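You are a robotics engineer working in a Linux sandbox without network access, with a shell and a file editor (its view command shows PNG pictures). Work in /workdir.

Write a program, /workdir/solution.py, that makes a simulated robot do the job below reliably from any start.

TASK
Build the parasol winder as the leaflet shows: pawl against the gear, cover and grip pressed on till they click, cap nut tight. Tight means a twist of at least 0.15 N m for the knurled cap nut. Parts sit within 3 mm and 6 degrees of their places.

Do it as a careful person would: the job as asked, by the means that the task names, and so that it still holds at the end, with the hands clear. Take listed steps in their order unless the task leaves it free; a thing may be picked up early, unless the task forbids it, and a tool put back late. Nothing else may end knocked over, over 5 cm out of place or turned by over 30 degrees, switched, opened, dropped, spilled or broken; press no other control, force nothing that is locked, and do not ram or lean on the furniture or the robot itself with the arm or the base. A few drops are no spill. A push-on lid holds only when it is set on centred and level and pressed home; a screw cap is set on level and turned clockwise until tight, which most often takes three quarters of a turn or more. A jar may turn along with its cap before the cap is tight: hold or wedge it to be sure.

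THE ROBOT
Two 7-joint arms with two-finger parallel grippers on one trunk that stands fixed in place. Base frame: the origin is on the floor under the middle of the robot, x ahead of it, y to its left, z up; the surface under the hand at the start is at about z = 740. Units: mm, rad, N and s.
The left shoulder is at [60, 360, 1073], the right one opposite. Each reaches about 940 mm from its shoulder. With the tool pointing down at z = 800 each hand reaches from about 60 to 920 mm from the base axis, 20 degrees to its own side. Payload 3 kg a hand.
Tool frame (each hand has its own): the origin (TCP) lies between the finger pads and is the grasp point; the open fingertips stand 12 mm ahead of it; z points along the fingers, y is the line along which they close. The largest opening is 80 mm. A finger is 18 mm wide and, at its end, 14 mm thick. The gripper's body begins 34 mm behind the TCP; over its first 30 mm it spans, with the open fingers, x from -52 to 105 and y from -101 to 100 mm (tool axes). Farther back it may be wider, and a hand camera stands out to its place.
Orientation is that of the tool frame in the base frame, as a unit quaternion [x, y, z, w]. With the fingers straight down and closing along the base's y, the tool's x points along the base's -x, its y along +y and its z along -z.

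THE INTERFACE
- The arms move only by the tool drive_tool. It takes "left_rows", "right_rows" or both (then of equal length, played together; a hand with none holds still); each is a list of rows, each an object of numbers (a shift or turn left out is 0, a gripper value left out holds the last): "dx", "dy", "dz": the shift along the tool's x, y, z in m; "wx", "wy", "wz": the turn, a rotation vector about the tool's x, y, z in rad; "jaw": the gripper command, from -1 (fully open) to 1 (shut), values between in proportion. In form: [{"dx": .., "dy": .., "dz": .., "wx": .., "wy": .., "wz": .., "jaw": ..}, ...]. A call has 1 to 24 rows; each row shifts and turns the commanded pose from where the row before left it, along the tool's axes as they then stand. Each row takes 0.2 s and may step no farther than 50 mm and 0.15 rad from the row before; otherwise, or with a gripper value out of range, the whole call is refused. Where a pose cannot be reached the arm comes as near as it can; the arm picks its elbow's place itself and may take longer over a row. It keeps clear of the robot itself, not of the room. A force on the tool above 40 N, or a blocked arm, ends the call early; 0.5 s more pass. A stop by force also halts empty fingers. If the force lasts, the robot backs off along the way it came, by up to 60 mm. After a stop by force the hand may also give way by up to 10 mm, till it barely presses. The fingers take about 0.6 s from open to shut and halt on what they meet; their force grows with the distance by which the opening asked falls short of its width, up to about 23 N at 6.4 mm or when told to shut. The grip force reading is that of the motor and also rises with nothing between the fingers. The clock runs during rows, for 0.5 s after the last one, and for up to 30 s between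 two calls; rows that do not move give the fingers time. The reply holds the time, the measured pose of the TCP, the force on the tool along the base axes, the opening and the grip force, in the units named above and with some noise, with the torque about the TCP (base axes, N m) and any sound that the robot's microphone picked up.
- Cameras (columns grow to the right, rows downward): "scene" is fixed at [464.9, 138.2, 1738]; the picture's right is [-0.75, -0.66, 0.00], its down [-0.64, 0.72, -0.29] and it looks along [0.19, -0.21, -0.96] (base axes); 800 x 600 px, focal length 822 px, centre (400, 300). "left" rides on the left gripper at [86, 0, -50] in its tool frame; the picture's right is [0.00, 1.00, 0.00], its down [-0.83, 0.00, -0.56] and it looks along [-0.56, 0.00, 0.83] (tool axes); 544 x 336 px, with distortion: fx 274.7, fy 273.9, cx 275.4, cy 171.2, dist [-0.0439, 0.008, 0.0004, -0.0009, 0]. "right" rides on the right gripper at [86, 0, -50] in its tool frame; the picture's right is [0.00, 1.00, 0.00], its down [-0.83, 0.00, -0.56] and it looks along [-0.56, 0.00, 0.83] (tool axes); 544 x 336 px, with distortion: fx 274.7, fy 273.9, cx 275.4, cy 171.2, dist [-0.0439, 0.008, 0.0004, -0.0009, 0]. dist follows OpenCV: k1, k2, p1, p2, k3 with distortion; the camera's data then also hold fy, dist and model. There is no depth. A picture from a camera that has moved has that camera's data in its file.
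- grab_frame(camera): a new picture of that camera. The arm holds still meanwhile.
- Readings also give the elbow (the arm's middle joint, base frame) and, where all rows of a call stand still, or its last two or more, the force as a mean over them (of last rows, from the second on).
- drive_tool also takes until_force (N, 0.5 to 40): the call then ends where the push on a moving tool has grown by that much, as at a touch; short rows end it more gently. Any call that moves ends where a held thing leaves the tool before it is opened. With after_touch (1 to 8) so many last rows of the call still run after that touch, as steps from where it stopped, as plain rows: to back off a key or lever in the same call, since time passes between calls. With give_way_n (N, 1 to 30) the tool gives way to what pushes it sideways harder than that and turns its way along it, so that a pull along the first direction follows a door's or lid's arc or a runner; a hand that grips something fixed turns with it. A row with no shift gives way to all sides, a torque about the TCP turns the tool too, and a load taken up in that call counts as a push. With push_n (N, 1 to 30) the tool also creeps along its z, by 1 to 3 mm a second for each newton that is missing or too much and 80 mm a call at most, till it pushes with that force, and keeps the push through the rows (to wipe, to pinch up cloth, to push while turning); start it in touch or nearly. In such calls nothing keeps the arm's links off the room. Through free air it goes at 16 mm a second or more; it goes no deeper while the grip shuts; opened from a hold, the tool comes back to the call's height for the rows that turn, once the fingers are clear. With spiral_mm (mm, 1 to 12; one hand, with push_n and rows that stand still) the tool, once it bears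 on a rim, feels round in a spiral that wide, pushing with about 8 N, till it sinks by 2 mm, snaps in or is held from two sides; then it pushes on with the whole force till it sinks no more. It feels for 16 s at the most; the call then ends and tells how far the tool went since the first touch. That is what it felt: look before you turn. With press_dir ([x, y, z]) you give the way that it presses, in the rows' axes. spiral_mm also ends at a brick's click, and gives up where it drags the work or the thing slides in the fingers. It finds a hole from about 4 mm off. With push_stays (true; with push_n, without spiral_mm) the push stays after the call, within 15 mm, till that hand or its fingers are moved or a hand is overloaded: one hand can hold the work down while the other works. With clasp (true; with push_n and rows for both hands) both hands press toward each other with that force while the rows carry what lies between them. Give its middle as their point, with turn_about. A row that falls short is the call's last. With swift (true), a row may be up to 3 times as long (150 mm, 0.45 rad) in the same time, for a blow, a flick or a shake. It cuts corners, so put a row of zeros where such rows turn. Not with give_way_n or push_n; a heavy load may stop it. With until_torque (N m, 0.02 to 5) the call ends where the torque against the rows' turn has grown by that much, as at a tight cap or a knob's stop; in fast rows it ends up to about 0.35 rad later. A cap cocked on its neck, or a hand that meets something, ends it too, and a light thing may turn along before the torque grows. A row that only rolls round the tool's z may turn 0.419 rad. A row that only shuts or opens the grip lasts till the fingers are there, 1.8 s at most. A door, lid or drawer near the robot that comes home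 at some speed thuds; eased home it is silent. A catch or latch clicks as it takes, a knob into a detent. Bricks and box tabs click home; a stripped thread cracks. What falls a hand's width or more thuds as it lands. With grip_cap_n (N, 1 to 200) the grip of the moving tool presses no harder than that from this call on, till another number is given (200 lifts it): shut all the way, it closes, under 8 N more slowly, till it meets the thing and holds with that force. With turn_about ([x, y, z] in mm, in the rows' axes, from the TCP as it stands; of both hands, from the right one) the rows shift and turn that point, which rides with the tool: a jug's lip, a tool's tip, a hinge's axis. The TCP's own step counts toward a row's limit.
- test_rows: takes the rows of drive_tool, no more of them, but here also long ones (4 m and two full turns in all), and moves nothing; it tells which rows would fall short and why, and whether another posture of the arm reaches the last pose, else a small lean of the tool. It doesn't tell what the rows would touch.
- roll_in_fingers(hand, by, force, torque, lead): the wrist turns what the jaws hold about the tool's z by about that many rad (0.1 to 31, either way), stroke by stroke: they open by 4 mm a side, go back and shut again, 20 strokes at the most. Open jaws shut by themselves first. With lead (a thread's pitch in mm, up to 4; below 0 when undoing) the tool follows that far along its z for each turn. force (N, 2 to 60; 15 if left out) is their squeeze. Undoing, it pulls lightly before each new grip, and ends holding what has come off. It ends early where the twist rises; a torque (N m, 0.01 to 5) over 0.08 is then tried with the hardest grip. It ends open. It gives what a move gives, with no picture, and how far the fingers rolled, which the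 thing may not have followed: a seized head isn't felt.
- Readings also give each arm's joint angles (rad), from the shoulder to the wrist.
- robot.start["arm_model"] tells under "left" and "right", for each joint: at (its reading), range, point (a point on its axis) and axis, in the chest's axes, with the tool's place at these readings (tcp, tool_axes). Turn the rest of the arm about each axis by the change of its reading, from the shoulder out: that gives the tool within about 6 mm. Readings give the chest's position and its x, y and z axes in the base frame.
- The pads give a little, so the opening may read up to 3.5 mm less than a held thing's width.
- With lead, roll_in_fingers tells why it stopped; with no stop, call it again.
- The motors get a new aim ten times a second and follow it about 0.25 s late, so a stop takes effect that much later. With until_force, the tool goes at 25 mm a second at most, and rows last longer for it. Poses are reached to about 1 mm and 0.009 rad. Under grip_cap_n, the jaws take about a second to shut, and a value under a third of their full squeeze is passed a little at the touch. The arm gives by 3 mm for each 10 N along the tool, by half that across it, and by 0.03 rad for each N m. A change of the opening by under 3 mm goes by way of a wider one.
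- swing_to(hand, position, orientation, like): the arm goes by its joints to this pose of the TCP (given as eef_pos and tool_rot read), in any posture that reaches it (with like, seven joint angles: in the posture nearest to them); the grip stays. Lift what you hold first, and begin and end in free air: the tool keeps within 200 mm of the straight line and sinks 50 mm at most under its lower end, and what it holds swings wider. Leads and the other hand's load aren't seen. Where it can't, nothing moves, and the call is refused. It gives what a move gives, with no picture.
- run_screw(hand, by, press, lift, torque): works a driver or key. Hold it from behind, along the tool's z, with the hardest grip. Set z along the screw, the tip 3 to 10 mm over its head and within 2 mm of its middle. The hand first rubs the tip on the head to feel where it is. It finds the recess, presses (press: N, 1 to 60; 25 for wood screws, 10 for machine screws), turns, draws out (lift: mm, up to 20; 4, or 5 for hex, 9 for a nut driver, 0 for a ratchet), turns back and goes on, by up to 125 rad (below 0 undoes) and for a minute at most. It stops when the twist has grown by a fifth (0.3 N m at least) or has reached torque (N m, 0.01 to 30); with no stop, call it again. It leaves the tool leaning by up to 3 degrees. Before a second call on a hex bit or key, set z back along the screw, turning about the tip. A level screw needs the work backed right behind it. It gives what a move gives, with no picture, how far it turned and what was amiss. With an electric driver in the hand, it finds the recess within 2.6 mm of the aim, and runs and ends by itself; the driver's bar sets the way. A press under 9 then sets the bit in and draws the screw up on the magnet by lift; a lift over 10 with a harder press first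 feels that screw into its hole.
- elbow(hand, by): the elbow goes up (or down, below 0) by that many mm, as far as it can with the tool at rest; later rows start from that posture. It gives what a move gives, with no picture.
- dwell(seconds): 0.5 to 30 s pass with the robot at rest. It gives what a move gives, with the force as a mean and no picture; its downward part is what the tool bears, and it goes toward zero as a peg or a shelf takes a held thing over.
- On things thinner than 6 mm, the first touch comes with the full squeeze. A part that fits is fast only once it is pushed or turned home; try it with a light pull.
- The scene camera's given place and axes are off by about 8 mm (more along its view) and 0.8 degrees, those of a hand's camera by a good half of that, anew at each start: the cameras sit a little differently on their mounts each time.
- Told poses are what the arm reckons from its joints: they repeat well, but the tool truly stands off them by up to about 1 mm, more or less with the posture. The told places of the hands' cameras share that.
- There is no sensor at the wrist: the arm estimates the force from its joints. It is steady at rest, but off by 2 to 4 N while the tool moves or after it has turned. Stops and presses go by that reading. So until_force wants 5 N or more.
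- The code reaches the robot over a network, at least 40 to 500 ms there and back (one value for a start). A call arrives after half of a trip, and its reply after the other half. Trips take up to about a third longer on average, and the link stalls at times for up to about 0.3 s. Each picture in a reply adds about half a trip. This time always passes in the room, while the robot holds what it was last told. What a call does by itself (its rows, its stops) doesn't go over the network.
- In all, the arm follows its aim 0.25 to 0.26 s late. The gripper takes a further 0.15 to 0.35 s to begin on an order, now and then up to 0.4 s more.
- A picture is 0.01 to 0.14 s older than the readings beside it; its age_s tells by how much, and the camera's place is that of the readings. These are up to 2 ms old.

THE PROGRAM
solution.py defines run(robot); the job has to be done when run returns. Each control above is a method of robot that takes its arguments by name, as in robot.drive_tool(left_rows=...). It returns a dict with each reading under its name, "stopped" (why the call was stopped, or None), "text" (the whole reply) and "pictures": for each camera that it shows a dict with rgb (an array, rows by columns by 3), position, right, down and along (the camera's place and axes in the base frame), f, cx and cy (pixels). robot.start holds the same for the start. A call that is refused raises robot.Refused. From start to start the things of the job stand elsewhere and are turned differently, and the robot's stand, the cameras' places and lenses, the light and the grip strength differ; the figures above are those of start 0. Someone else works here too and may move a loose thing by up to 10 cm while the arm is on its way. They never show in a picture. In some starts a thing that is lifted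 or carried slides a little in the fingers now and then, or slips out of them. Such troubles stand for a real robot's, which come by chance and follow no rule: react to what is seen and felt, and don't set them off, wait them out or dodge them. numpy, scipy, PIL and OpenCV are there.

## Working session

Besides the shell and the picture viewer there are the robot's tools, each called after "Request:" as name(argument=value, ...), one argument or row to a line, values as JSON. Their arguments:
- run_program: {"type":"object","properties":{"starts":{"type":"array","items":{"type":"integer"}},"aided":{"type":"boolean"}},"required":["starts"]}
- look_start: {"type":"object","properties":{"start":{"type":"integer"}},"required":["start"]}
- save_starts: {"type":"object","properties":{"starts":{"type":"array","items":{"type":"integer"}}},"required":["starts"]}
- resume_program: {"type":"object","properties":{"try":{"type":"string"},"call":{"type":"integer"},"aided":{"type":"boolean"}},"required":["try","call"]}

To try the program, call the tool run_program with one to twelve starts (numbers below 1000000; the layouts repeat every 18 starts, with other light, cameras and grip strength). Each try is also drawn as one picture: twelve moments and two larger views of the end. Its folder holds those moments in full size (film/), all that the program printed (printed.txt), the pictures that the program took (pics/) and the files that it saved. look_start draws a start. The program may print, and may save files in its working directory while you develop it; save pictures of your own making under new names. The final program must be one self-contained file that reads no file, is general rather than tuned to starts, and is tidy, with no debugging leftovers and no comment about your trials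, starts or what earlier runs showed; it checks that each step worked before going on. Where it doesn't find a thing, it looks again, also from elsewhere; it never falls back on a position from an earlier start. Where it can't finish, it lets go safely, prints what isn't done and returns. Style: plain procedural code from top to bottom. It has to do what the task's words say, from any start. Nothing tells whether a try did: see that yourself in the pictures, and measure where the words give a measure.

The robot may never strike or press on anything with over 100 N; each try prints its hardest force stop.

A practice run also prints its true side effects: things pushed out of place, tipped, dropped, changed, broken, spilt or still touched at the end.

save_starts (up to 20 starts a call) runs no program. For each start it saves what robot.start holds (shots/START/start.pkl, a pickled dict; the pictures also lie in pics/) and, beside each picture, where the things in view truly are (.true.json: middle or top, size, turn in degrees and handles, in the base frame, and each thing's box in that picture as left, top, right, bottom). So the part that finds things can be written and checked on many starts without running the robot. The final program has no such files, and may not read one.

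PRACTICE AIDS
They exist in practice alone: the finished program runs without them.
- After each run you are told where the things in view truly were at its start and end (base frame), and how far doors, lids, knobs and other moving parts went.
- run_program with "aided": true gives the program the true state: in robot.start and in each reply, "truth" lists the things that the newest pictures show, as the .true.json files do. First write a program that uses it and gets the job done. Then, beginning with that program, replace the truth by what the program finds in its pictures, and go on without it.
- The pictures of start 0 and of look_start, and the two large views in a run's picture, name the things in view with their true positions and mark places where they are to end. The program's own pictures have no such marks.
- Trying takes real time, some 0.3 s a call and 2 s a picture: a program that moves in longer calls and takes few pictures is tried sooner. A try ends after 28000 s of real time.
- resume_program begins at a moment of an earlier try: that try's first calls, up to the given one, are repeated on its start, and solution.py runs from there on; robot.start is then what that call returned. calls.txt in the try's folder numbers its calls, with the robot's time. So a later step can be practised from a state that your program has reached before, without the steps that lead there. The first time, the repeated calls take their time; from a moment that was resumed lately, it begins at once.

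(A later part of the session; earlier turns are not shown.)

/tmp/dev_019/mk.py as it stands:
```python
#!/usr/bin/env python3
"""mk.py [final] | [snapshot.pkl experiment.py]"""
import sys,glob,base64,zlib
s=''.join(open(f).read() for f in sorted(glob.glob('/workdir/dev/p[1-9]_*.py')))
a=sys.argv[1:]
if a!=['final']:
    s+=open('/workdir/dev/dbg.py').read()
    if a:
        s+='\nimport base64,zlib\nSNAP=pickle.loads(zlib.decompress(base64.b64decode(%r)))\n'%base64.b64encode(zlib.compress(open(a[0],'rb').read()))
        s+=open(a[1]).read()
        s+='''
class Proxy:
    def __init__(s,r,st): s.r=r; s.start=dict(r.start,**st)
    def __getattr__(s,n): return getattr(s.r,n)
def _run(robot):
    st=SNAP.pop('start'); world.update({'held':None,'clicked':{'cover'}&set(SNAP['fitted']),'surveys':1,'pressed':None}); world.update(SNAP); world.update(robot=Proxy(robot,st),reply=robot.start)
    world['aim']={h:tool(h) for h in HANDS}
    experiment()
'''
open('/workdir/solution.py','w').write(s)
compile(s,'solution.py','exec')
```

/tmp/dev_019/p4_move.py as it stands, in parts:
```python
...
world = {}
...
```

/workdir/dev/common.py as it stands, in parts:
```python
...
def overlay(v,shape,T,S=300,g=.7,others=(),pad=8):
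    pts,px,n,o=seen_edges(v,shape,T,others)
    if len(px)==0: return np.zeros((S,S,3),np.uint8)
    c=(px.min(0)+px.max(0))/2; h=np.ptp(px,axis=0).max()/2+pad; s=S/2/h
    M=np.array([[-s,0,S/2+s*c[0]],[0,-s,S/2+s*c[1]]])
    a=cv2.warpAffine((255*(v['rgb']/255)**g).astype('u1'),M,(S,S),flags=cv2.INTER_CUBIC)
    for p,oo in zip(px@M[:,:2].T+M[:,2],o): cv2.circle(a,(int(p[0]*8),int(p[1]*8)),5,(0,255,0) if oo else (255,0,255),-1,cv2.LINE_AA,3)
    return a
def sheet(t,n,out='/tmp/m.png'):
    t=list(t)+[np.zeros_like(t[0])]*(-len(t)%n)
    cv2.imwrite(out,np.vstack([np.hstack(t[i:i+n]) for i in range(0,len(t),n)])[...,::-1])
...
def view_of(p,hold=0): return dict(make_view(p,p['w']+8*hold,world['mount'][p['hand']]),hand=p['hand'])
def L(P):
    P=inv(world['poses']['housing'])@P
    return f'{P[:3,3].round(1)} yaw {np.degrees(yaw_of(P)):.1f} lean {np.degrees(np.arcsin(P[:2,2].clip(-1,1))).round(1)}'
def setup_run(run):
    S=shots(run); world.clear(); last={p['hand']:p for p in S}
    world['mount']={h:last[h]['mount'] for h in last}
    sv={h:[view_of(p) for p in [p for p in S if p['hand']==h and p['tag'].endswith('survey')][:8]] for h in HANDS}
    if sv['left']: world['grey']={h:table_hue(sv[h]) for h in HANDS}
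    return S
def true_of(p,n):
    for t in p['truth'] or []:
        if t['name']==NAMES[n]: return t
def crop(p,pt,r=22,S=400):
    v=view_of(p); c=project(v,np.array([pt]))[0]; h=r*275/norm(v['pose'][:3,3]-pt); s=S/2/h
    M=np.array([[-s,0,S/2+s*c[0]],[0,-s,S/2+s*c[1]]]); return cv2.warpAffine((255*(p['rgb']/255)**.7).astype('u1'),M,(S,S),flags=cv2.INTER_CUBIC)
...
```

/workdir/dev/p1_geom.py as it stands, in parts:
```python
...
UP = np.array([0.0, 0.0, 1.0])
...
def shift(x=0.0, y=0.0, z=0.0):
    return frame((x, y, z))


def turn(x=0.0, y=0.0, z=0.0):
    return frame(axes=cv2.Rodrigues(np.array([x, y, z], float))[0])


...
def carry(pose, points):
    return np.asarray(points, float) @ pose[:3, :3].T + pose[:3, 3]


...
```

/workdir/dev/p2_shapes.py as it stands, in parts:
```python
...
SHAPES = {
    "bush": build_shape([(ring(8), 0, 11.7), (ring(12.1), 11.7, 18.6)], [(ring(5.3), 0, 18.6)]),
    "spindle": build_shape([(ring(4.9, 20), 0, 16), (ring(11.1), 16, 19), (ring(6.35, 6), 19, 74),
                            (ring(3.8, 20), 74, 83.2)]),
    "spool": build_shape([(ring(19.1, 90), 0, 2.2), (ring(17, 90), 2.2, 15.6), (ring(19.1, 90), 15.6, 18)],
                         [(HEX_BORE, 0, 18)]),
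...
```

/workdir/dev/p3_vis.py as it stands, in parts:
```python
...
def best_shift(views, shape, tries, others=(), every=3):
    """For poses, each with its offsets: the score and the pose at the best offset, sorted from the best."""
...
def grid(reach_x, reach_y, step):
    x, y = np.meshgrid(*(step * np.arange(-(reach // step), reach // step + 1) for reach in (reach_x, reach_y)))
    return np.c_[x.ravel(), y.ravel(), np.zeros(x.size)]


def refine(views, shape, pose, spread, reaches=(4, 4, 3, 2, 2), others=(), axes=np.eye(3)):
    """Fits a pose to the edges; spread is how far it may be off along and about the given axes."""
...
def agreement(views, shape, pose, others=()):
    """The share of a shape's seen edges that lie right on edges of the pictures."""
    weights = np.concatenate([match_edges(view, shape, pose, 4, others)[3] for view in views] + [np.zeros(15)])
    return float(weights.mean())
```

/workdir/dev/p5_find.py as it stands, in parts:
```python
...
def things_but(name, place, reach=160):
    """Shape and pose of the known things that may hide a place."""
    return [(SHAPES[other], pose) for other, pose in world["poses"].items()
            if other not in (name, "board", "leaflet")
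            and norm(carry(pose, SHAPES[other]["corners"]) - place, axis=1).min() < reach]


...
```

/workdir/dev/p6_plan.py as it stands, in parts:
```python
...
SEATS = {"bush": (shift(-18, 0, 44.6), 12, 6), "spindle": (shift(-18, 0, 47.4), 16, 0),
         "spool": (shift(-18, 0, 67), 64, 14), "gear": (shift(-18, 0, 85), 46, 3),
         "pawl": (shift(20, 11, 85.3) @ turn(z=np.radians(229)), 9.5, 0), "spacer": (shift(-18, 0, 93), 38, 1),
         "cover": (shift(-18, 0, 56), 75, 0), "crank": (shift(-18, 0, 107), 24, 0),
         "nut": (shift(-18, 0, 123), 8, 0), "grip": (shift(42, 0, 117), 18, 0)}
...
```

```bash
cd /workdir; cat dev/p2_shapes.py dev/p3_vis.py
```

```text
HEX_BORE = ring(6.65, 6)
SHAPES = {
    "bush": build_shape([(ring(8), 0, 11.7), (ring(12.1), 11.7, 18.6)], [(ring(5.3), 0, 18.6)]),
    "spindle": build_shape([(ring(4.9, 20), 0, 16), (ring(11.1), 16, 19), (ring(6.35, 6), 19, 74),
                            (ring(3.8, 20), 74, 83.2)]),
    "spool": build_shape([(ring(19.1, 90), 0, 2.2), (ring(17, 90), 2.2, 15.6), (ring(19.1, 90), 15.6, 18)],
                         [(HEX_BORE, 0, 18)]),
    "gear": build_shape([(star(ring(17.7, 12, start=-0.105), ring(20.45, 12)), 0, 8)], [(HEX_BORE, 0, 8)]),
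    "pawl": build_shape([(ring(7), 0, 8.7), (np.array([[22.5, 1.3], [3.4, 5.5], [3.4, -5.5], [22.5, -1.3]]), 0, 8.7)],
                        [(ring(3.25, 20), 0, 8.7)]),
    "spacer": build_shape([(ring(11.6), 0, 13.6)], [(ring(6.8), 0, 13.6)]),
    "cover": build_shape([(slab(109.4, 57.4, 18), 0, 42.6)], [(ring(12.5), 39, 42.6)], 2.0, 0.3),
    "crank": build_shape([(ring(12), 0, 16), (slab(52, 13, 34), 0, 9.7), (ring(9, 30, 60.3), 0, 10),
                          (ring(4.05, 20, 60.3), 10, 27.2)], [(HEX_BORE, 0, 16)]),
    "nut": build_shape([(star(ring(12.1, 10, start=-0.314), ring(13.4, 10, start=-0.07), ring(13.4, 10, start=0.07)),
                         0, 10.2), (ring(10.7), 10.2, 13.8)], [(ring(4.3, 20), 0, 9)]),
    "grip": barrelled(build_shape([(ring(10.2), 0, 37.2)], [(ring(4.45, 20), 0, 20)]),
                      (0, 12, 24, 35, 37.2), (1.06, 1.135, 1.135, 1.09, 1)),
    "housing": build_shape(
        [(slab(200, 110), 0, 11.8), (slab(110, 58), 11.8, 56), (ring(8.1, 30, 20, 11), 56, 85.4),
         (ring(2.9, 20, 20, 11), 85.4, 94.5), (ring(2, 12, 15.6, -6), 56, 92.5)]
        + [(ring(5.7, 6, x, y, np.pi / 6), 11.8, 14.8) for x in (-86.6, 86.6) for y in (-43.4, 43.4)],
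        [(ring(8.3, 36, -18), 44, 56)], 3.0, 0.3),
    "pole": build_shape([(slab(210, 39), 12, 43), (slab(210, 26), 12, 52), (slab(108, 56), 12, 59),
                         (slab(32, 62, 78), 12, 30), (slab(32, 62, -78), 12, 30)], (), 4.0, 0.5),
    "blocks": build_shape([(slab(30, 30, -160, -40), 0, 20), (slab(30, 30, 160, -40), 0, 20)], (), 3.0, 0.5),
    "board": build_shape([(slab(600, 250, 0, 35), -10.6, 0)], (), 4.0, 0.5),
    "mat": build_shape([(slab(594, 244, 0, 35), -0.1, 0)], (), 4.0, 0.5),
    "leaflet": build_shape([(slab(420, 297, 0, 154.5), 0, 0.1), (slab(124, 68.5, 118, 52.8), 0, 0.1)], (), 6.0, 1.0),
}
FIXED = ("housing", "pole", "blocks", "board")
ORDER = ("bush", "spindle", "spool", "gear", "pawl", "spacer", "cover", "crank", "nut", "grip")
TABLE_HEIGHT = 740.0
BOARD_THICKNESS = 10.6
LEAFLET_SLOPE = 1.05

# How many times a part looks the same in a full turn about its bore; 0 for round ones.
FOLDS = {"bush": 0, "spindle": 6, "spool": 6, "gear": 6, "pawl": 1,
         "spacer": 0, "cover": 1, "crank": 1, "nut": 10, "grip": 0}
# The turns in which a toppled part comes to rest.
LYING, FLIPPED = turn(x=np.pi / 2), turn(x=np.pi)
TOPPLED = {"bush": [turn(x=1.23), FLIPPED], "spindle": [turn(x=1.67)], "spool": [LYING],
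           "gear": [LYING @ turn(z=0.26), FLIPPED], "pawl": [LYING @ turn(z=-0.26)], "spacer": [LYING],
           "cover": [LYING @ turn(z=side * np.pi / 2) for side in range(4)] + [FLIPPED],
           "crank": [turn(y=0.05) @ LYING, turn(y=0.05) @ LYING.T, turn(y=-0.15) @ FLIPPED],
           "nut": [LYING, FLIPPED], "grip": [LYING, FLIPPED]}
# Warmth, greenness and brightness against the grey table.
COLOURS = {"cover": (0.3, 0.05, 0.05), "spool": (-0.78, -0.02, -0.35), "gear": (1.15, 0.33, -0.55),
           "pawl": (1.05, -0.35, -0.5), "crank": (0.22, -0.03, -0.7), "nut": (0, 0, -0.95), "bush": (0.09, 0.02, 0.17),
           "spindle": (0.02, 0.03, -0.35), "grip": (-0.01, 0, -0.12), "spacer": (0.02, 0.02, -0.3)}
HAND_SHADOW = np.array([0.05, 0, -0.22])


def finger_boxes(width):
    """Both fingers as boxes (low corner, high corner) in the tool frame."""
    boxes = np.array([[(-9, 0, -8), (9, 14, 12)], [(-10, 6, -19), (10, 21, -8)], [(-11, 11, -38), (11, 27, -19)]], float)
    boxes[:, :, 1] += width / 2
    return np.vstack([boxes, np.sort(boxes * [1, -1, 1], axis=1)])


def box_corners(boxes):
    picks = np.array(list(np.ndindex(2, 2, 2)))
    return boxes[:, picks, np.arange(3)]


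# ---------------------------------------------------------------- pictures and edge matching

CAMERA = frame((86.3, -0.5, -50.8), Rotation.from_rotvec((-0.4686, -0.4678, 1.5207)).as_matrix())


def make_view(picture, width, mount):
    """A hand camera's picture, made ready for edge matching; the fingers hide what lies outside the width."""
    axes = np.array([picture["right"], picture["down"], picture["along"]]).T
    rgb = cv2.GaussianBlur(np.asarray(picture["rgb"], np.float32), (0, 0), 0.8)
    tone = 20000 * np.log(rgb + 40)
    slope = np.dstack([cv2.Scharr(tone, cv2.CV_32F, 1, 0), cv2.Scharr(tone, cv2.CV_32F, 0, 1)]) / 32
    view = {"rgb": np.rint(rgb).astype(np.uint8), "slope": slope.astype(np.int16),
            "grain": float(np.percentile(norm(slope, axis=2), 35)) + 100,
            "told": frame(picture["position"], Rotation.from_matrix(axes).as_matrix()), "width": width,
            "focal": np.array([picture["f"], picture.get("fy", picture["f"])]),
            "centre": np.array([picture["cx"], picture["cy"]]), "dist": picture.get("dist", np.zeros(5))}
    return mounted(view, mount)


def mounted(view, mount):
    """Sets a view's camera pose, where mount is the true camera in the told one's frame, and masks the fingers."""
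    view["pose"] = view["told"] @ mount
    view["tool"] = view["told"] @ inv(CAMERA)
    fingers = silhouette(view, carry(view["tool"], box_corners(finger_boxes(view["width"]))), 3)
    view["free"] = np.pad(1 - fingers[3:-3, 3:-3], 3)
    return view


def silhouette(view, bodies, margin=0):
    """The pixels that convex bodies, each given by its corners, cover."""
    mask = np.zeros(view["rgb"].shape[:2], np.uint8)
    for corners in bodies:
        corners = corners[carry(inv(view["pose"]), corners)[:, 2] > 20]
        if len(corners):
            cv2.fillConvexPoly(mask, cv2.convexHull(np.rint(project(view, corners)).astype(np.int32)), 1)
    return cv2.dilate(mask, np.ones((2 * margin + 1, 2 * margin + 1), np.uint8))


def bodies_of(name, pose):
    return [carry(pose, np.c_[np.vstack([outline, outline]), np.repeat((low, high), len(outline))])
            for outline, low, high in SHAPES[name]["solids"]]


def project(view, points):
    local = (points - view["pose"][:3, 3]) @ view["pose"][:3, :3]
    x, y = np.moveaxis(np.clip(local[..., :2] / np.maximum(local[..., 2:], 1), -3, 3), -1, 0)
    k1, k2, p1, p2 = view["dist"][:4]
    r2 = x * x + y * y
    scale = 1 + r2 * (k1 + k2 * r2)
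    bent = np.stack([x * scale + 2 * p1 * x * y + p2 * (r2 + 2 * x * x),
                     y * scale + 2 * p2 * x * y + p1 * (r2 + 2 * y * y)], -1)
    return bent * view["focal"] + view["centre"]


def sample(image, pixels, how=cv2.INTER_LINEAR):
    pixels = np.asarray(pixels, np.float32)
    if pixels.size == 0:
        return np.zeros(pixels.shape[:-1] + image.shape[2:], image.dtype)
    values = cv2.remap(image, pixels.reshape(len(pixels), -1, 2), None, how)
    return values.reshape(pixels.shape[:-1] + image.shape[2:])


def hidden(shape, points, eye):
    ray = eye - points
    ray /= norm(ray, axis=1)[:, None]
    steps = np.geomspace(3 * shape["grain"], shape["span"], 36)
    return inside(shape, points[:, None] + steps[:, None] * ray[:, None]).any(1)


def seen_edges(view, shape, pose, others=(), every=1):
    """The edge points of a shape that a view shows: places, pixels, normals in the picture, on the outline or not."""
    eye = carry(inv(pose), view["pose"][:3, 3])
    rows = shape["edges"]
    ray = eye - rows[:, :3]
    first, second = (ray * rows[:, 6:9]).sum(1) > 0, (ray * rows[:, 9:12]).sum(1) > 0
    outline = first != second
    keep = np.flatnonzero(outline | (first & (rows[:, 12] == 0)))[::every]
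    rows, outline = rows[keep], outline[keep]
    lifted = rows[:, :3] + 1.5 * shape["grain"] * (rows[:, 6:9] + rows[:, 9:12])
    points = carry(pose, rows[:, :3])
    pixels = project(view, points)
    keep = ~hidden(shape, lifted, eye) & (sample(view["free"], pixels, cv2.INTER_NEAREST) > 0)
    for other, place in others:
        keep &= ~hidden(other, carry(inv(place), points + UP), carry(inv(place), view["pose"][:3, 3]))
    along = project(view, carry(pose, rows[:, :3] + 0.2 * rows[:, 3:6])) - pixels
    length = norm(along, axis=1)
    keep &= length > 0.04 * view["focal"][0] / norm(eye)
    normal = along[:, ::-1] * [1, -1] / np.maximum(length, 1e-9)[:, None]
    return points[keep], pixels[keep], normal[keep], outline[keep]


def edge_strength(view, pixels, normal):
    """How clearly an edge runs across each normal, in units of the picture's grain."""
    slope = sample(view["slope"], pixels)
    nx, ny = normal[:, None, :1], normal[:, None, 1:]
    across = norm(slope[..., :3] * nx + slope[..., 3:] * ny, axis=-1)
    along = norm(slope[..., :3] * ny - slope[..., 3:] * nx, axis=-1)
    return np.maximum(across - along, 0) / view["grain"], across


def match_edges(view, shape, pose, reach, others=()):
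    """For each seen edge point: place, pixels per mm of its motion, offset to the picture's edge, weight."""
    points, pixels, normal, outline = seen_edges(view, shape, pose, others)
    offsets = np.arange(-reach - 0.5, reach + 0.75, 0.5)
    strength, across = edge_strength(view, pixels[:, None] + offsets[:, None] * normal[:, None], normal)
    across = ndimage.gaussian_filter1d(across, 0.8, axis=1, mode="nearest")
    peak = (across[:, 1:-1] >= across[:, :-2]) & (across[:, 1:-1] > across[:, 2:])
    merit = peak * np.sqrt(strength[:, 1:-1]) * np.exp(-(offsets[1:-1] / reach) ** 2)
    each, best = np.arange(len(points)), merit.argmax(1) + 1
    before, at, after = (across[each, best + k] for k in (-1, 0, 1))
    offset = offsets[best] + 0.25 * np.clip((after - before) / np.maximum(2 * at - before - after, 1e-9), -1, 1)
    clear = strength[each, best] ** 2 * peak[each, best - 1]
    gain = np.stack([((project(view, points + step) - pixels) * normal).sum(1) for step in np.eye(3) / 10], 1) * 10
    return points, gain, offset, clear / (clear + 4) * np.where(outline, 1, 0.6) / (1 + (3 * offset / reach) ** 2) ** 2


def edge_maps(view):
    """For eight directions, how clearly an edge runs across that direction at or next to each pixel."""
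    if "maps" not in view:
        across = [norm(view["slope"][..., :3] * np.cos(angle) + view["slope"][..., 3:] * np.sin(angle), axis=2)
                  for angle in np.arange(8, dtype=np.float32) * np.pi / 8]
        clear = (np.maximum(np.array(across) - np.roll(across, 4, 0), 0) / view["grain"]) ** 2
        view["maps"] = np.array([cv2.GaussianBlur(255 * view["free"] * c / (c + 4), (0, 0), 0.7) for c in clear], np.uint8)
    return view["maps"]


def sweep(views, shape, pose, offsets, others=(), every=3):
    """How well a shape's edges match, from 0 to 1, when its pose is shifted by each of the offsets."""
    total, count = np.zeros(len(offsets)), 30.0 / every
    shifts = np.c_[offsets, np.ones(len(offsets))].astype(np.float32)
    for view in views:
        points, pixels, normal, outline = seen_edges(view, shape, pose, others, every)
        gain = project(view, points[:, None] + np.eye(3)) - pixels[:, None]
        maps, weight = edge_maps(view), np.where(outline, 1, 0.4).astype(np.float32)
        pixels[:, 1] += np.rint(np.arctan2(normal[:, 1], normal[:, 0]) * 8 / np.pi) % 8 * maps.shape[1]
        moved = shifts @ np.concatenate([gain, pixels[:, None]], 1, dtype=np.float32)
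        total += weight @ sample(maps.reshape(-1, maps.shape[2]), moved, cv2.INTER_NEAREST)
        count += weight.sum()
    return total / count / 255


def best_shift(views, shape, tries, others=(), every=3):
    """For poses, each with its offsets: the score and the pose at the best offset, sorted from the best."""
    found = []
    for pose, offsets in tries:
        scores = sweep(views, shape, pose, offsets, others, every)
        found.append((scores.max(), shift(*offsets[scores.argmax()]) @ pose))
    return sorted(found, key=lambda entry: -entry[0])


def grid(reach_x, reach_y, step):
    x, y = np.meshgrid(*(step * np.arange(-(reach // step), reach // step + 1) for reach in (reach_x, reach_y)))
    return np.c_[x.ravel(), y.ravel(), np.zeros(x.size)]


def refine(views, shape, pose, spread, reaches=(4, 4, 3, 2, 2), others=(), axes=np.eye(3)):
    """Fits a pose to the edges; spread is how far it may be off along and about the given axes."""
    stiffness, moved = np.diag(1 / np.square(spread)), np.zeros(6)
    for reach in reaches:
        middle = carry(pose, shape["middle"])
        normal, push = stiffness.copy(), -stiffness @ moved
        for view in views:
            points, gain, offset, weight = match_edges(view, shape, pose, reach, others)
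            rows = np.c_[gain @ axes, np.cross(points - middle, gain) @ axes]
            normal += rows.T @ (rows * weight[:, None])
            push += rows.T @ (weight * offset)
        step = np.linalg.solve(normal, push)
        moved += step
        pose = shift(*(axes @ step[:3])) @ about(middle, turn(*(axes @ step[3:]))) @ pose
    return pose


def agreement(views, shape, pose, others=()):
    """The share of a shape's seen edges that lie right on edges of the pictures."""
    weights = np.concatenate([match_edges(view, shape, pose, 4, others)[3] for view in views] + [np.zeros(15)])
    return float(weights.mean())
```

```bash
cd /workdir; cat dev/common.py dev/dbg.py dev/mk.py; ls runs | tail -12; ls runs/023_start10
```

```text
import pickle,sys,glob,json,time,os
for f in sorted(glob.glob('/workdir/dev/p[0-9]*.py')): exec(compile(open(f).read(),f,'exec'))
np.set_printoptions(precision=2,suppress=True,linewidth=190)
DATA={int(d.split('start')[1]):d for d in sorted(glob.glob('/workdir/runs/006*')+glob.glob('/workdir/runs/007*'))}
def load(s):
    sh=pickle.load(open(DATA[s]+'/shots.pkl','rb'))
    T={t['name']:t for p in sh for t in p['truth']}
    return sh,T
def overlay(v,shape,T,S=300,g=.7,others=(),pad=8):
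    pts,px,n,o=seen_edges(v,shape,T,others)
    if len(px)==0: return np.zeros((S,S,3),np.uint8)
    c=(px.min(0)+px.max(0))/2; h=np.ptp(px,axis=0).max()/2+pad; s=S/2/h
    M=np.array([[-s,0,S/2+s*c[0]],[0,-s,S/2+s*c[1]]])
    a=cv2.warpAffine((255*(v['rgb']/255)**g).astype('u1'),M,(S,S),flags=cv2.INTER_CUBIC)
    for p,oo in zip(px@M[:,:2].T+M[:,2],o): cv2.circle(a,(int(p[0]*8),int(p[1]*8)),5,(0,255,0) if oo else (255,0,255),-1,cv2.LINE_AA,3)
    return a
def sheet(t,n,out='/tmp/m.png'):
    t=list(t)+[np.zeros_like(t[0])]*(-len(t)%n)
    cv2.imwrite(out,np.vstack([np.hstack(t[i:i+n]) for i in range(0,len(t),n)])[...,::-1])
def label(a,s):
    a=np.ascontiguousarray(a); cv2.putText(a,s,(2,12),0,.42,(0,0,0),3); cv2.putText(a,s,(2,12),0,.42,(255,255,0),1); return a
NAMES={'bush':'small white bush','spindle':'winder spindle','spool':'cord spool','gear':'brass ratchet gear','pawl':'red pawl','spacer':'spacer sleeve','cover':'beige winder cover','crank':'crank arm','nut':'knurled cap nut','grip':'grey crank grip'}
class RB:
    def __init__(s,st): s.start=st
def snap(run,n):
    W=pickle.load(open(f'/workdir/runs/{run}/w{n}.pkl','rb')); world.clear(); world.update({'missed':[],'first_sight':{}}); world.update(W); world['robot']=RB(W['start'])
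def shots(run):
    f=open(f'/workdir/runs/{run}/shots.pkl','rb'); sh=[]
    while f.peek(1):
        x=pickle.load(f); sh+=x if isinstance(x,list) else [x]
    return sh
def view_of(p,hold=0): return dict(make_view(p,p['w']+8*hold,world['mount'][p['hand']]),hand=p['hand'])
def L(P):
    P=inv(world['poses']['housing'])@P
    return f'{P[:3,3].round(1)} yaw {np.degrees(yaw_of(P)):.1f} lean {np.degrees(np.arcsin(P[:2,2].clip(-1,1))).round(1)}'
def setup_run(run):
    S=shots(run); world.clear(); last={p['hand']:p for p in S}
    world['mount']={h:last[h]['mount'] for h in last}
    sv={h:[view_of(p) for p in [p for p in S if p['hand']==h and p['tag'].endswith('survey')][:8]] for h in HANDS}
    if sv['left']: world['grey']={h:table_hue(sv[h]) for h in HANDS}
    return S
def true_of(p,n):
    for t in p['truth'] or []:
        if t['name']==NAMES[n]: return t
def crop(p,pt,r=22,S=400):
    v=view_of(p); c=project(v,np.array([pt]))[0]; h=r*275/norm(v['pose'][:3,3]-pt); s=S/2/h
    M=np.array([[-s,0,S/2+s*c[0]],[0,-s,S/2+s*c[1]]]); return cv2.warpAffine((255*(p['rgb']/255)**.7).astype('u1'),M,(S,S),flags=cv2.INTER_CUBIC)
def surveys_of(S):
    out=[];cur=[]
    for p in S:
        if p['tag'].endswith('survey'):
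            if cur and cur[-1]['hand']=='right' and p['hand']=='left': out.append(cur);cur=[]
            cur.append(p)
        elif cur: out.append(cur);cur=[]
    return out+([cur] if cur else [])


import pickle,time,traceback
NAMES={'bush':'small white bush','spindle':'winder spindle','spool':'cord spool','gear':'brass ratchet gear','pawl':'red pawl','spacer':'spacer sleeve','cover':'beige winder cover','crank':'crank arm','nut':'knurled cap nut','grip':'grey crank grip'}
SH=[]; JL=[]; STACK=[]; world['T']={}; world['n']=0; world['part']=None
np.set_printoptions(precision=2,suppress=True,linewidth=300)
def L(P):
    P=inv(world['poses']['housing'])@P
    return f'{P[:3,3].round(1)} yaw {np.degrees(yaw_of(P)):.1f} lean {np.degrees(np.arcsin(P[:2,2].clip(-1,1))).round(1)}'
def D(P): return f'{P[:3,3].round(1)} {np.degrees(turn_of(P)).round(1)}'
def tr(n):
    t=world['T'].get(NAMES.get(n)); c=world['T'].get('winder housing')
    if not t or not c: return ''
    c=c['centre']
    return f"<{n} {-(t['centre'][1]-c[1]):.0f},{t['centre'][0]-c[0]:.0f} z{t['foot_top_z'][0]-751:.0f} y{(t['yaw']+90)%360:.0f} t{t.get('tilt')}>"
def say(*a): print(' '.join(' '.join(str(x) for x in a).split()),flush=True)
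def flush():
    while SH:
        with open('shots.pkl','ab') as f: pickle.dump(SH.pop(),f)
def hook(name,after=None,before=None):
    f=globals().get(name)
    if f is None: return
    def g(*a,**k):
        if before: before(*a,**k)
        STACK.append(name)
        try: r=f(*a,**k)
        finally: STACK.pop()
        if after: after(r,*a,**k)
        return r
    g.__name__=name; globals()[name]=g
def on_command(r,name,**k):
    world['n']+=1
    if 'left_elbow' in r: JL.append((world['n'],name,'/'.join(STACK),{h:(tool(h),reading(h,'elbow'),reading(h,'joint angles'),reading(h,'ft_force'),reading(h,'moment'),float(reading(h,'gripper_width'))) for h in HANDS},r['time_s']))
    for t in r.get('truth') or []:
        o=world['T'].get(t['name'])
        if o and t['name']!=NAMES.get(world['part']) and norm(np.subtract(o['centre'],t['centre']))>4: say('!! MOVED',t['name'],o['centre'],t['centre'],t.get('tilt'),'call',world['n'],STACK)
        world['T'][t['name']]=t
    if name=='grab_frame':
        h=k['camera']; p=dict(r['pictures'][h]); p.update(tag='/'.join(STACK),part=world['part'],hand=h,n=world['n'],truth=r.get('truth'),w=float(reading(h,'gripper_width')),mount=world['mount'][h],poses=dict(world['poses'])); flush(); SH.append(p); return
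    h='left' if 'left_rows' in k or k.get('hand')=='left' else 'right'
    x=[l[:110] for l in r['text'].split('\n') if l and not l.startswith(('stops so far','hardest press','left_','right_','chest','time_s','left joints','right joints'))]
    if x or 'push_n' in k or name=='roll_in_fingers':
        say('  #',world['n'],[s for s in STACK if s!='drive'][-2:],h[0],carry(inv(world['poses'].get('housing',np.eye(4))),tool(h)[:3,3]).round(1),'F',reading(h,'ft_force'),'w',reading(h,'gripper_width'),x, *(('Fr',reading('right','ft_force'),'M',reading('left','moment')) if name=='roll_in_fingers' else ()))
hook('command',on_command)
def on_part(n,*a): world['part']=n
def snapshot(n):
    say('==',n,'call',world['n'],'t',world['reply']['time_s'])
    pickle.dump({k:v for k,v in world.items() if k not in('robot','reply','first_sight')}|{'start':{k:v for k,v in world['robot'].start.items() if k in('arm_model','chest position','chest axes')}},open(f"w{world['n']}.pkl",'wb'))
hook('fit',before=snapshot)
for n in ('turn_into_place','tighten','line_up'): hook(n,before=lambda *a,n=n:snapshot(n))
hook('calibrate',lambda r,*a:say('calib',r[1][:3,3],round(np.degrees(yaw_of(r[1])),2),round(r[2],2)))
hook('find_leaflet',lambda r,*a:say('leaflet',r is not None and L(r)))
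hook('detect',lambda r,v,n,*a:say('detect',n,r and L(r[0][1]@shift(*SHAPES[n]['middle'])),world.pop('sc',''),tr(n)))
hook('search',lambda r,v,n,*a:world.setdefault('sc',[]).append(float(round(r[0],2))) if 'detect' in STACK else say(' search',n,len(v),round(r[0],2),L(r[1]@shift(*SHAPES[n]['middle'])),tr(n)))
hook('agreement',lambda r,*a:world.update(ag=round(r,2)))
hook('take_hold',lambda r,m,*a:say(' grasped',D(inv(world['poses'][m['name']]@m['grasp'])@tool(m['hand'])),'w',reading(m['hand'],'gripper_width'),'ag',world['ag']),lambda m,*a:(on_part(m['name']),say(' pick',m['name'],m['hand'],('aside t%.1f z%.0f'%(tilt_of(m['goal']),carry(m['goal'],SHAPES[m['name']]['corners'])[:,2].min()-ground(m['goal'][:3,3]))) if m['aside'] else 'fit','z',m['grasp'][2,3].round(),'pitch',tilt_of(m['grasp']@DOWN).round(2),'yaws',*[np.degrees(wrist_yaw(m['hand'],p@m['grasp'])).round() for p in(world['poses'][m['name']],m['goal'])],'open',round(m['opening']-m['width']))))
hook('pose_in_hand',lambda r,v,n,h:(SH[-1].update(held=h),say(' inhand',(r@shift(*SHAPES[n]['middle'])-h@shift(*SHAPES[n]['middle']))[:3,3].round(1),np.degrees(turn_of(r@inv(h))).round(1),'ag',round(agreement([v],SHAPES[n],v['tool']@r),2),L(v['tool']@r@shift(*SHAPES[n]['middle'][:2])),tr(n))))
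hook('pose_on_winder',lambda r,v,n,s:world.update(pw=(round(r[0],2),len(v),L(r[1]))))
hook('inspect',lambda r,h,n,*a:say(' CHECK',n,round(r,1),*world['pw'],tr(n),*((L(world['poses']['spindle']@shift(z=74)),tr('spindle')) if 'spindle' in world['fitted'] and n not in('nut','grip') else ()),tr('gear') if n=='pawl' else ''))
for n in 'insert press put_down let_go swivel brace_crank locate survey find_winder rise travel swing clear_hands pick_up'.split(): hook(n)
def on_drive(r,h,rows,**k):
    if STACK[-2:-1]==['tighten'] or STACK[-1:]==['tighten']:
        y=carry(inv(world['housing']['right']),tool('right')[:3,3])[1]
        if 'wz' in rows[0] and 'dx' not in rows[0]: world['tw'].append(float(round(world['y0']-y,1)))
        elif rows[0].get('jaw')==1: world['y0']=y; world.setdefault('tw',[])
hook('drive',on_drive)
hook('rise',before=lambda h:world.get('tw') and say(' twists',len(world['tw']),*world.pop('tw')))
STEPS=tuple((globals()[s.__name__],n) for s,n in STEPS)
_run=run
def run(robot):
    t0=time.time()
    try: _run(robot)
    except Exception: say(traceback.format_exc())
    say('elbows',[int(max(HANDS[h]*j[3][h][1][1] for j in JL)) for h in HANDS],'maxF',max((round(norm(j[3][h][3])),j[0]) for j in JL for h in HANDS))
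    import resource; say('mem',resource.getrusage(0).ru_maxrss//1024)
    say('END',len(world['fitted']),world['clicked'],*[tr(n) for n in ORDER],round(time.time()-t0))
    flush(); pickle.dump(JL,open('joints.pkl','wb')); print('\n'*3000)
#!/usr/bin/env python3
"""mk.py [final] | [stress 'settings'] | [snapshot.pkl experiment.py]"""
import sys,glob,base64,zlib
s=''.join(open(f).read() for f in sorted(glob.glob('/workdir/dev/p[1-9]_*.py')))
a=sys.argv[1:]
if a!=['final']:
    s+=open('/workdir/dev/dbg.py').read()
    if a[:1]==['stress']:
        s+='\nSALT=0;NDROP=3;POOL=ORDER;PHASES=[.35,.3,.35]\n'+a[1]+open('/workdir/dev/stress.py').read()
    elif a:
        s+='\nimport base64,zlib\nSNAP=pickle.loads(zlib.decompress(base64.b64decode(%r)))\n'%base64.b64encode(zlib.compress(open(a[0],'rb').read()))
        s+=open(a[1]).read()
        s+='''
class Proxy:
    def __init__(s,r,st): s.r=r; s.start=dict(r.start,**st)
    def __getattr__(s,n): return getattr(s.r,n)
def _run(robot):
    st=SNAP.pop('start'); world.update({'held':None,'clicked':{'cover'}&set(SNAP['fitted']),'surveys':1,'pressed':None,'first_sight':{},'missed':[]}); world.update(SNAP); world.update(robot=Proxy(robot,st),reply=robot.start)
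    world['aim']={h:tool(h) for h in HANDS}
    experiment()
'''
open('/workdir/solution.py','w').write(s)
compile(s,'solution.py','exec')
022_start27
022_start3
022_start6
022_start8
023_start0
023_start1
023_start10
023_start14
023_start17
023_start2
023_start22
023_start3
calls.txt
film
film.png
joints.pkl
pics
printed.txt
shots.pkl
solution.py
w124.pkl
w156.pkl
w319.pkl
w393.pkl
w435.pkl
w478.pkl
```

```bash
cd /workdir; export OMP_NUM_THREADS=1 OPENBLAS_NUM_THREADS=1; grep -h "CHECK gear" runs/02*/printed.txt runs/01[5-9]*/printed.txt | awk '{print $4}' | sort -n | tr '\n' ' '; echo; for n in bush spindle spool pawl spacer cover crank nut grip; do echo -n "$n: "; grep -h "CHECK $n" runs/02*/printed.txt runs/01[5-9]*/printed.txt | awk '{print ($3=="inf"?"x":"") $4}' | sort | uniq -c | awk '{printf "%s*%s ",$2,$1}'; echo; done
cat > /tmp/a.py <<'E'
exec(open('/workdir/dev/common.py').read())
run='023_start10'
S=setup_run(run); 
P=[p for p in S if p['tag'].endswith('inspect') and p['part']=='gear']
t=[]
for p in P[:2]:
    world['poses']=dict(p['poses']); v=view_of(p)
    seat=world['poses']['housing']@SEATS['gear'][0]
    t.append(crop(p,carry(seat,(0,0,4)),35,500)); t.append(overlay(v,SHAPES['gear'],seat@shift(x=1.2),500,others=things_but('gear',seat[:3,3]),pad=20))
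    print(v['grain'])
sheet(t,2)
E
python3 /tmp/a.py
```

```text
0.13 0.14 0.14 0.14 0.15 0.15 0.16 0.17 0.17 0.18 0.18 0.22 0.23 0.35 0.35 0.36 0.38 0.38 0.39 0.39 0.39 0.39 0.4 0.41 0.41 0.41 0.42 0.43 0.44 0.44 0.44 0.44 0.45 0.45 0.45 0.45 0.45 0.45 0.45 0.45 0.45 0.45 0.46 0.46 0.46 0.46 0.46 0.46 0.46 0.46 0.46 0.46 0.46 0.46 0.46 0.47 0.47 0.47 0.47 0.48 0.48 0.48 0.48 0.48 0.48 0.48 0.49 0.49 0.49 0.49 0.49 0.49 0.51 0.51 
bush: 0.52*1 0.54*3 0.55*1 0.57*1 0.58*3 0.59*3 0.6*1 0.61*1 0.62*3 0.64*3 0.65*5 0.66*3 0.67*1 0.68*1 0.69*4 0.7*4 0.71*3 0.72*1 x0.07*1 x0.08*2 x0.09*8 x0.1*3 x0.12*2 x0.13*1 x0.14*1 x0.16*1 x0.17*1 x0.22*1 
spindle: 0.42*2 0.43*1 0.44*4 0.45*3 0.46*2 0.47*2 0.48*4 0.49*4 0.5*4 0.51*7 0.52*3 0.53*5 0.54*1 0.55*2 x0.08*1 x0.09*1 x0.1*3 x0.11*1 x0.12*1 x0.13*1 x0.14*1 x0.15*2 
spool: 0.45*1 0.46*3 0.47*3 0.48*3 0.49*5 0.5*7 0.51*13 0.52*2 0.53*2 0.54*1 x0.11*1 x0.12*6 x0.13*1 x0.14*2 
pawl: 0.46*1 0.49*2 0.51*3 0.52*2 0.53*5 0.54*4 0.55*6 0.56*4 0.57*12 0.58*9 0.59*14 0.6*11 0.61*7 0.62*15 0.63*10 0.64*10 0.65*9 0.66*2 0.67*2 0.68*1 x0.17*2 x0.19*3 x0.2*3 x0.21*2 
spacer: 0.51*3 0.52*3 0.54*2 0.56*4 0.57*3 0.58*1 0.59*2 0.6*4 0.61*5 0.62*3 0.63*1 x0.13*2 x0.14*4 x0.15*3 x0.16*1 x0.17*2 x0.18*2 
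cover: 0.29*1 0.5*2 0.51*2 0.52*3 0.53*3 0.54*6 0.55*2 0.56*6 0.57*4 0.58*1 0.59*1 x0.18*4 x0.19*1 x0.2*3 x0.28*1 
crank: 0.43*1 0.46*1 0.47*1 0.48*3 0.49*4 0.5*2 0.51*2 0.52*2 0.53*7 0.54*8 0.55*13 0.56*7 0.57*5 0.58*14 0.59*2 0.6*6 0.61*1 x0.1*1 x0.11*1 x0.12*1 x0.13*1 x0.15*1 
nut: 0.41*2 0.43*1 0.45*6 0.46*3 0.47*4 0.48*5 0.49*8 0.5*6 0.51*19 0.52*11 0.53*7 0.54*4 0.55*2 0.56*1 x0.16*1 x0.17*1 x0.18*1 x0.19*1 x0.23*1 
grip: 0.3*1 0.47*1 0.49*1 0.51*1 0.53*1 0.54*1 0.55*1 0.58*1 0.59*1 0.6*1 0.61*1 0.62*2 0.63*2 0.64*3 0.65*2 0.66*4 0.67*3 0.68*4 0.69*2 0.7*3 0.71*2 0.72*4 x0.07*1 x0.08*2 x0.09*1 x0.1*3 x0.11*3 x0.12*8 x0.13*1 x0.16*1 x0.18*1 x0.22*3 x0.24*1 
286.97161865234375
264.8532257080078
```

View /tmp/m.png

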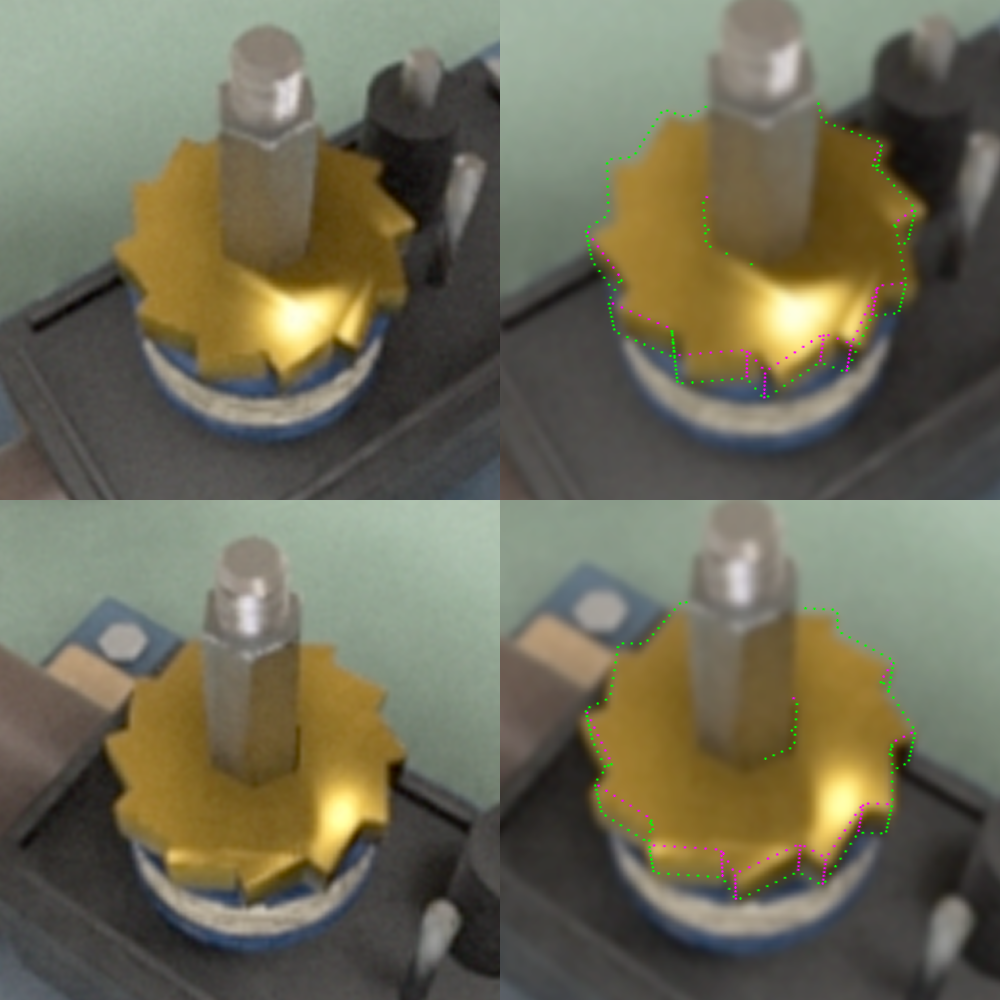

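```bash
cd /workdir; export OMP_NUM_THREADS=1 OPENBLAS_NUM_THREADS=1; grep -n "near\|\*" runs/023_start10/printed.txt | head; grep -n "SEATS = " -A6 dev/p6_plan.py
cat > /tmp/a.py <<'E'
exec(open('/workdir/dev/common.py').read())
run='023_start10'
S=setup_run(run); 
P=[p for p in S if p['tag'].endswith('inspect') and p['part']=='gear']
world['poses']=dict(P[1]['poses']); V=[view_of(p) for p in P[:2]]
print(true_of(P[1],'gear'),true_of(P[1],'spindle'))
seat=world['poses']['housing']@SEATS['gear'][0]; sh=SHAPES['gear']; ot=things_but('gear',seat[:3,3])
heights=np.arange(-3.0, SEATS['gear'][1] + 4)[:, None] * UP
for s,p in best_shift(V,sh,[(seat@turn(z=y),heights) for y in np.linspace(-.5,.5,21)],ot,1)[:6]: 
    q=refine(V, sh, p, (1, 1, 1, 0.02, 0.02, 0.1), (6, 6, 5, 4, 3, 2), ot); print(round(s,3),L(p),'->',round(agreement(V,sh,q,ot),2),L(q))
off=(heights[:,None]+grid(2,2,1)).reshape(-1,3)
t0=time.time()
for s,p in best_shift(V,sh,[(seat@turn(z=y),off) for y in np.linspace(-.5,.5,21)],ot,1)[:6]: 
    q=refine(V, sh, p, (1, 1, 1, 0.02, 0.02, 0.1), (6, 6, 5, 4, 3, 2), ot); print(round(s,3),L(p),'->',round(agreement(V,sh,q,ot),2),L(q))
print(time.time()-t0)
E
python3 /tmp/a.py
```

```text
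1:PLAN {'cover': 'lift', 'bush': 'carry', 'spacer': 'carry', 'spindle': 'near'}
38:INJECT spindle near 0 5
22:SEATS = {"bush": (shift(-18, 0, 44.6), 12, 6), "spindle": (shift(-18, 0, 47.4), 16, 0),
23-         "spool": (shift(-18, 0, 67), 64, 14), "gear": (shift(-18, 0, 85), 46, 3),
24-         "pawl": (shift(20, 11, 85.3) @ turn(z=np.radians(229)), 9.5, 0), "spacer": (shift(-18, 0, 93), 38, 1),
25-         "cover": (shift(-18, 0, 56), 75, 0), "crank": (shift(-18, 0, 107), 24, 0),
26-         "nut": (shift(-18, 0, 123), 8, 0), "grip": (shift(42, 0, 117), 18, 0)}
27-# How far above its place a part may stand once it is set on.
28-PROUD = dict.fromkeys(ORDER, 2.0) | {"nut": 10.0}
{'name': 'brass ratchet gear', 'centre': [609.0, 36.0, 840.0], 'size': [39.0, 38.0, 8.0], 'yaw': -149.0, 'tilt': 0, 'foot_top_z': [836.0, 844.0]} {'name': 'winder spindle', 'centre': [609.0, 37.0, 840.0], 'size': [22.0, 22.0, 84.0], 'yaw': 31.0, 'tilt': 0, 'foot_top_z': [798.0, 882.0]}
0.424 [-18.   0.  86.] yaw -22.9 lean [0. 0.] -> 0.23 [-17.1  -0.3  86.2] yaw -25.1 lean [-0.9 -0.3]
0.422 [-18.   0.  85.] yaw 5.7 lean [0. 0.] -> 0.45 [-16.4  -1.2  85.4] yaw 1.1 lean [-0.4  0.8]
0.413 [-18.   0.  82.] yaw -28.6 lean [0. 0.] -> 0.41 [-16.5  -1.1  84.9] yaw -29.1 lean [0.3 0.7]
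0.411 [-18.   0.  86.] yaw 8.6 lean [0. 0.] -> 0.23 [-17.2  -0.2  86.1] yaw 5.2 lean [-0.8 -0.4]
0.41 [-18.   0.  85.] yaw -25.8 lean [0. 0.] -> 0.45 [-16.4  -1.3  85.4] yaw -29.0 lean [-0.4  1.1]
0.41 [-18.   0.  83.] yaw -0.0 lean [0. 0.] -> 0.44 [-16.4  -1.2  85. ] yaw 0.9 lean [0.2 0.7]
0.635 [-16.  -1.  85.] yaw -0.0 lean [0. 0.] -> 0.45 [-16.3  -1.3  85.3] yaw 0.9 lean [-0.1  0.8]
0.627 [-16.  -1.  85.] yaw -28.6 lean [0. 0.] -> 0.44 [-16.3  -1.4  85.4] yaw -29.1 lean [-0.  1.]
0.604 [-16.  -1.  85.] yaw 2.9 lean [0. 0.] -> 0.44 [-16.3  -1.3  85.3] yaw 0.9 lean [-0.1  0.8]
0.585 [-16.  -1.  85.] yaw 28.6 lean [0. 0.] -> 0.44 [-16.3  -1.4  85.4] yaw 30.9 lean [-0.  1.]
0.553 [-16.  -1.  85.] yaw -25.8 lean [0. 0.] -> 0.44 [-16.3  -1.4  85.4] yaw -29.0 lean [-0.   0.9]
0.521 [-16.  -2.  86.] yaw -2.9 lean [0. 0.] -> 0.45 [-16.3  -1.4  85.4] yaw 0.8 lean [-0.1  0.8]
1.3364949226379395
```

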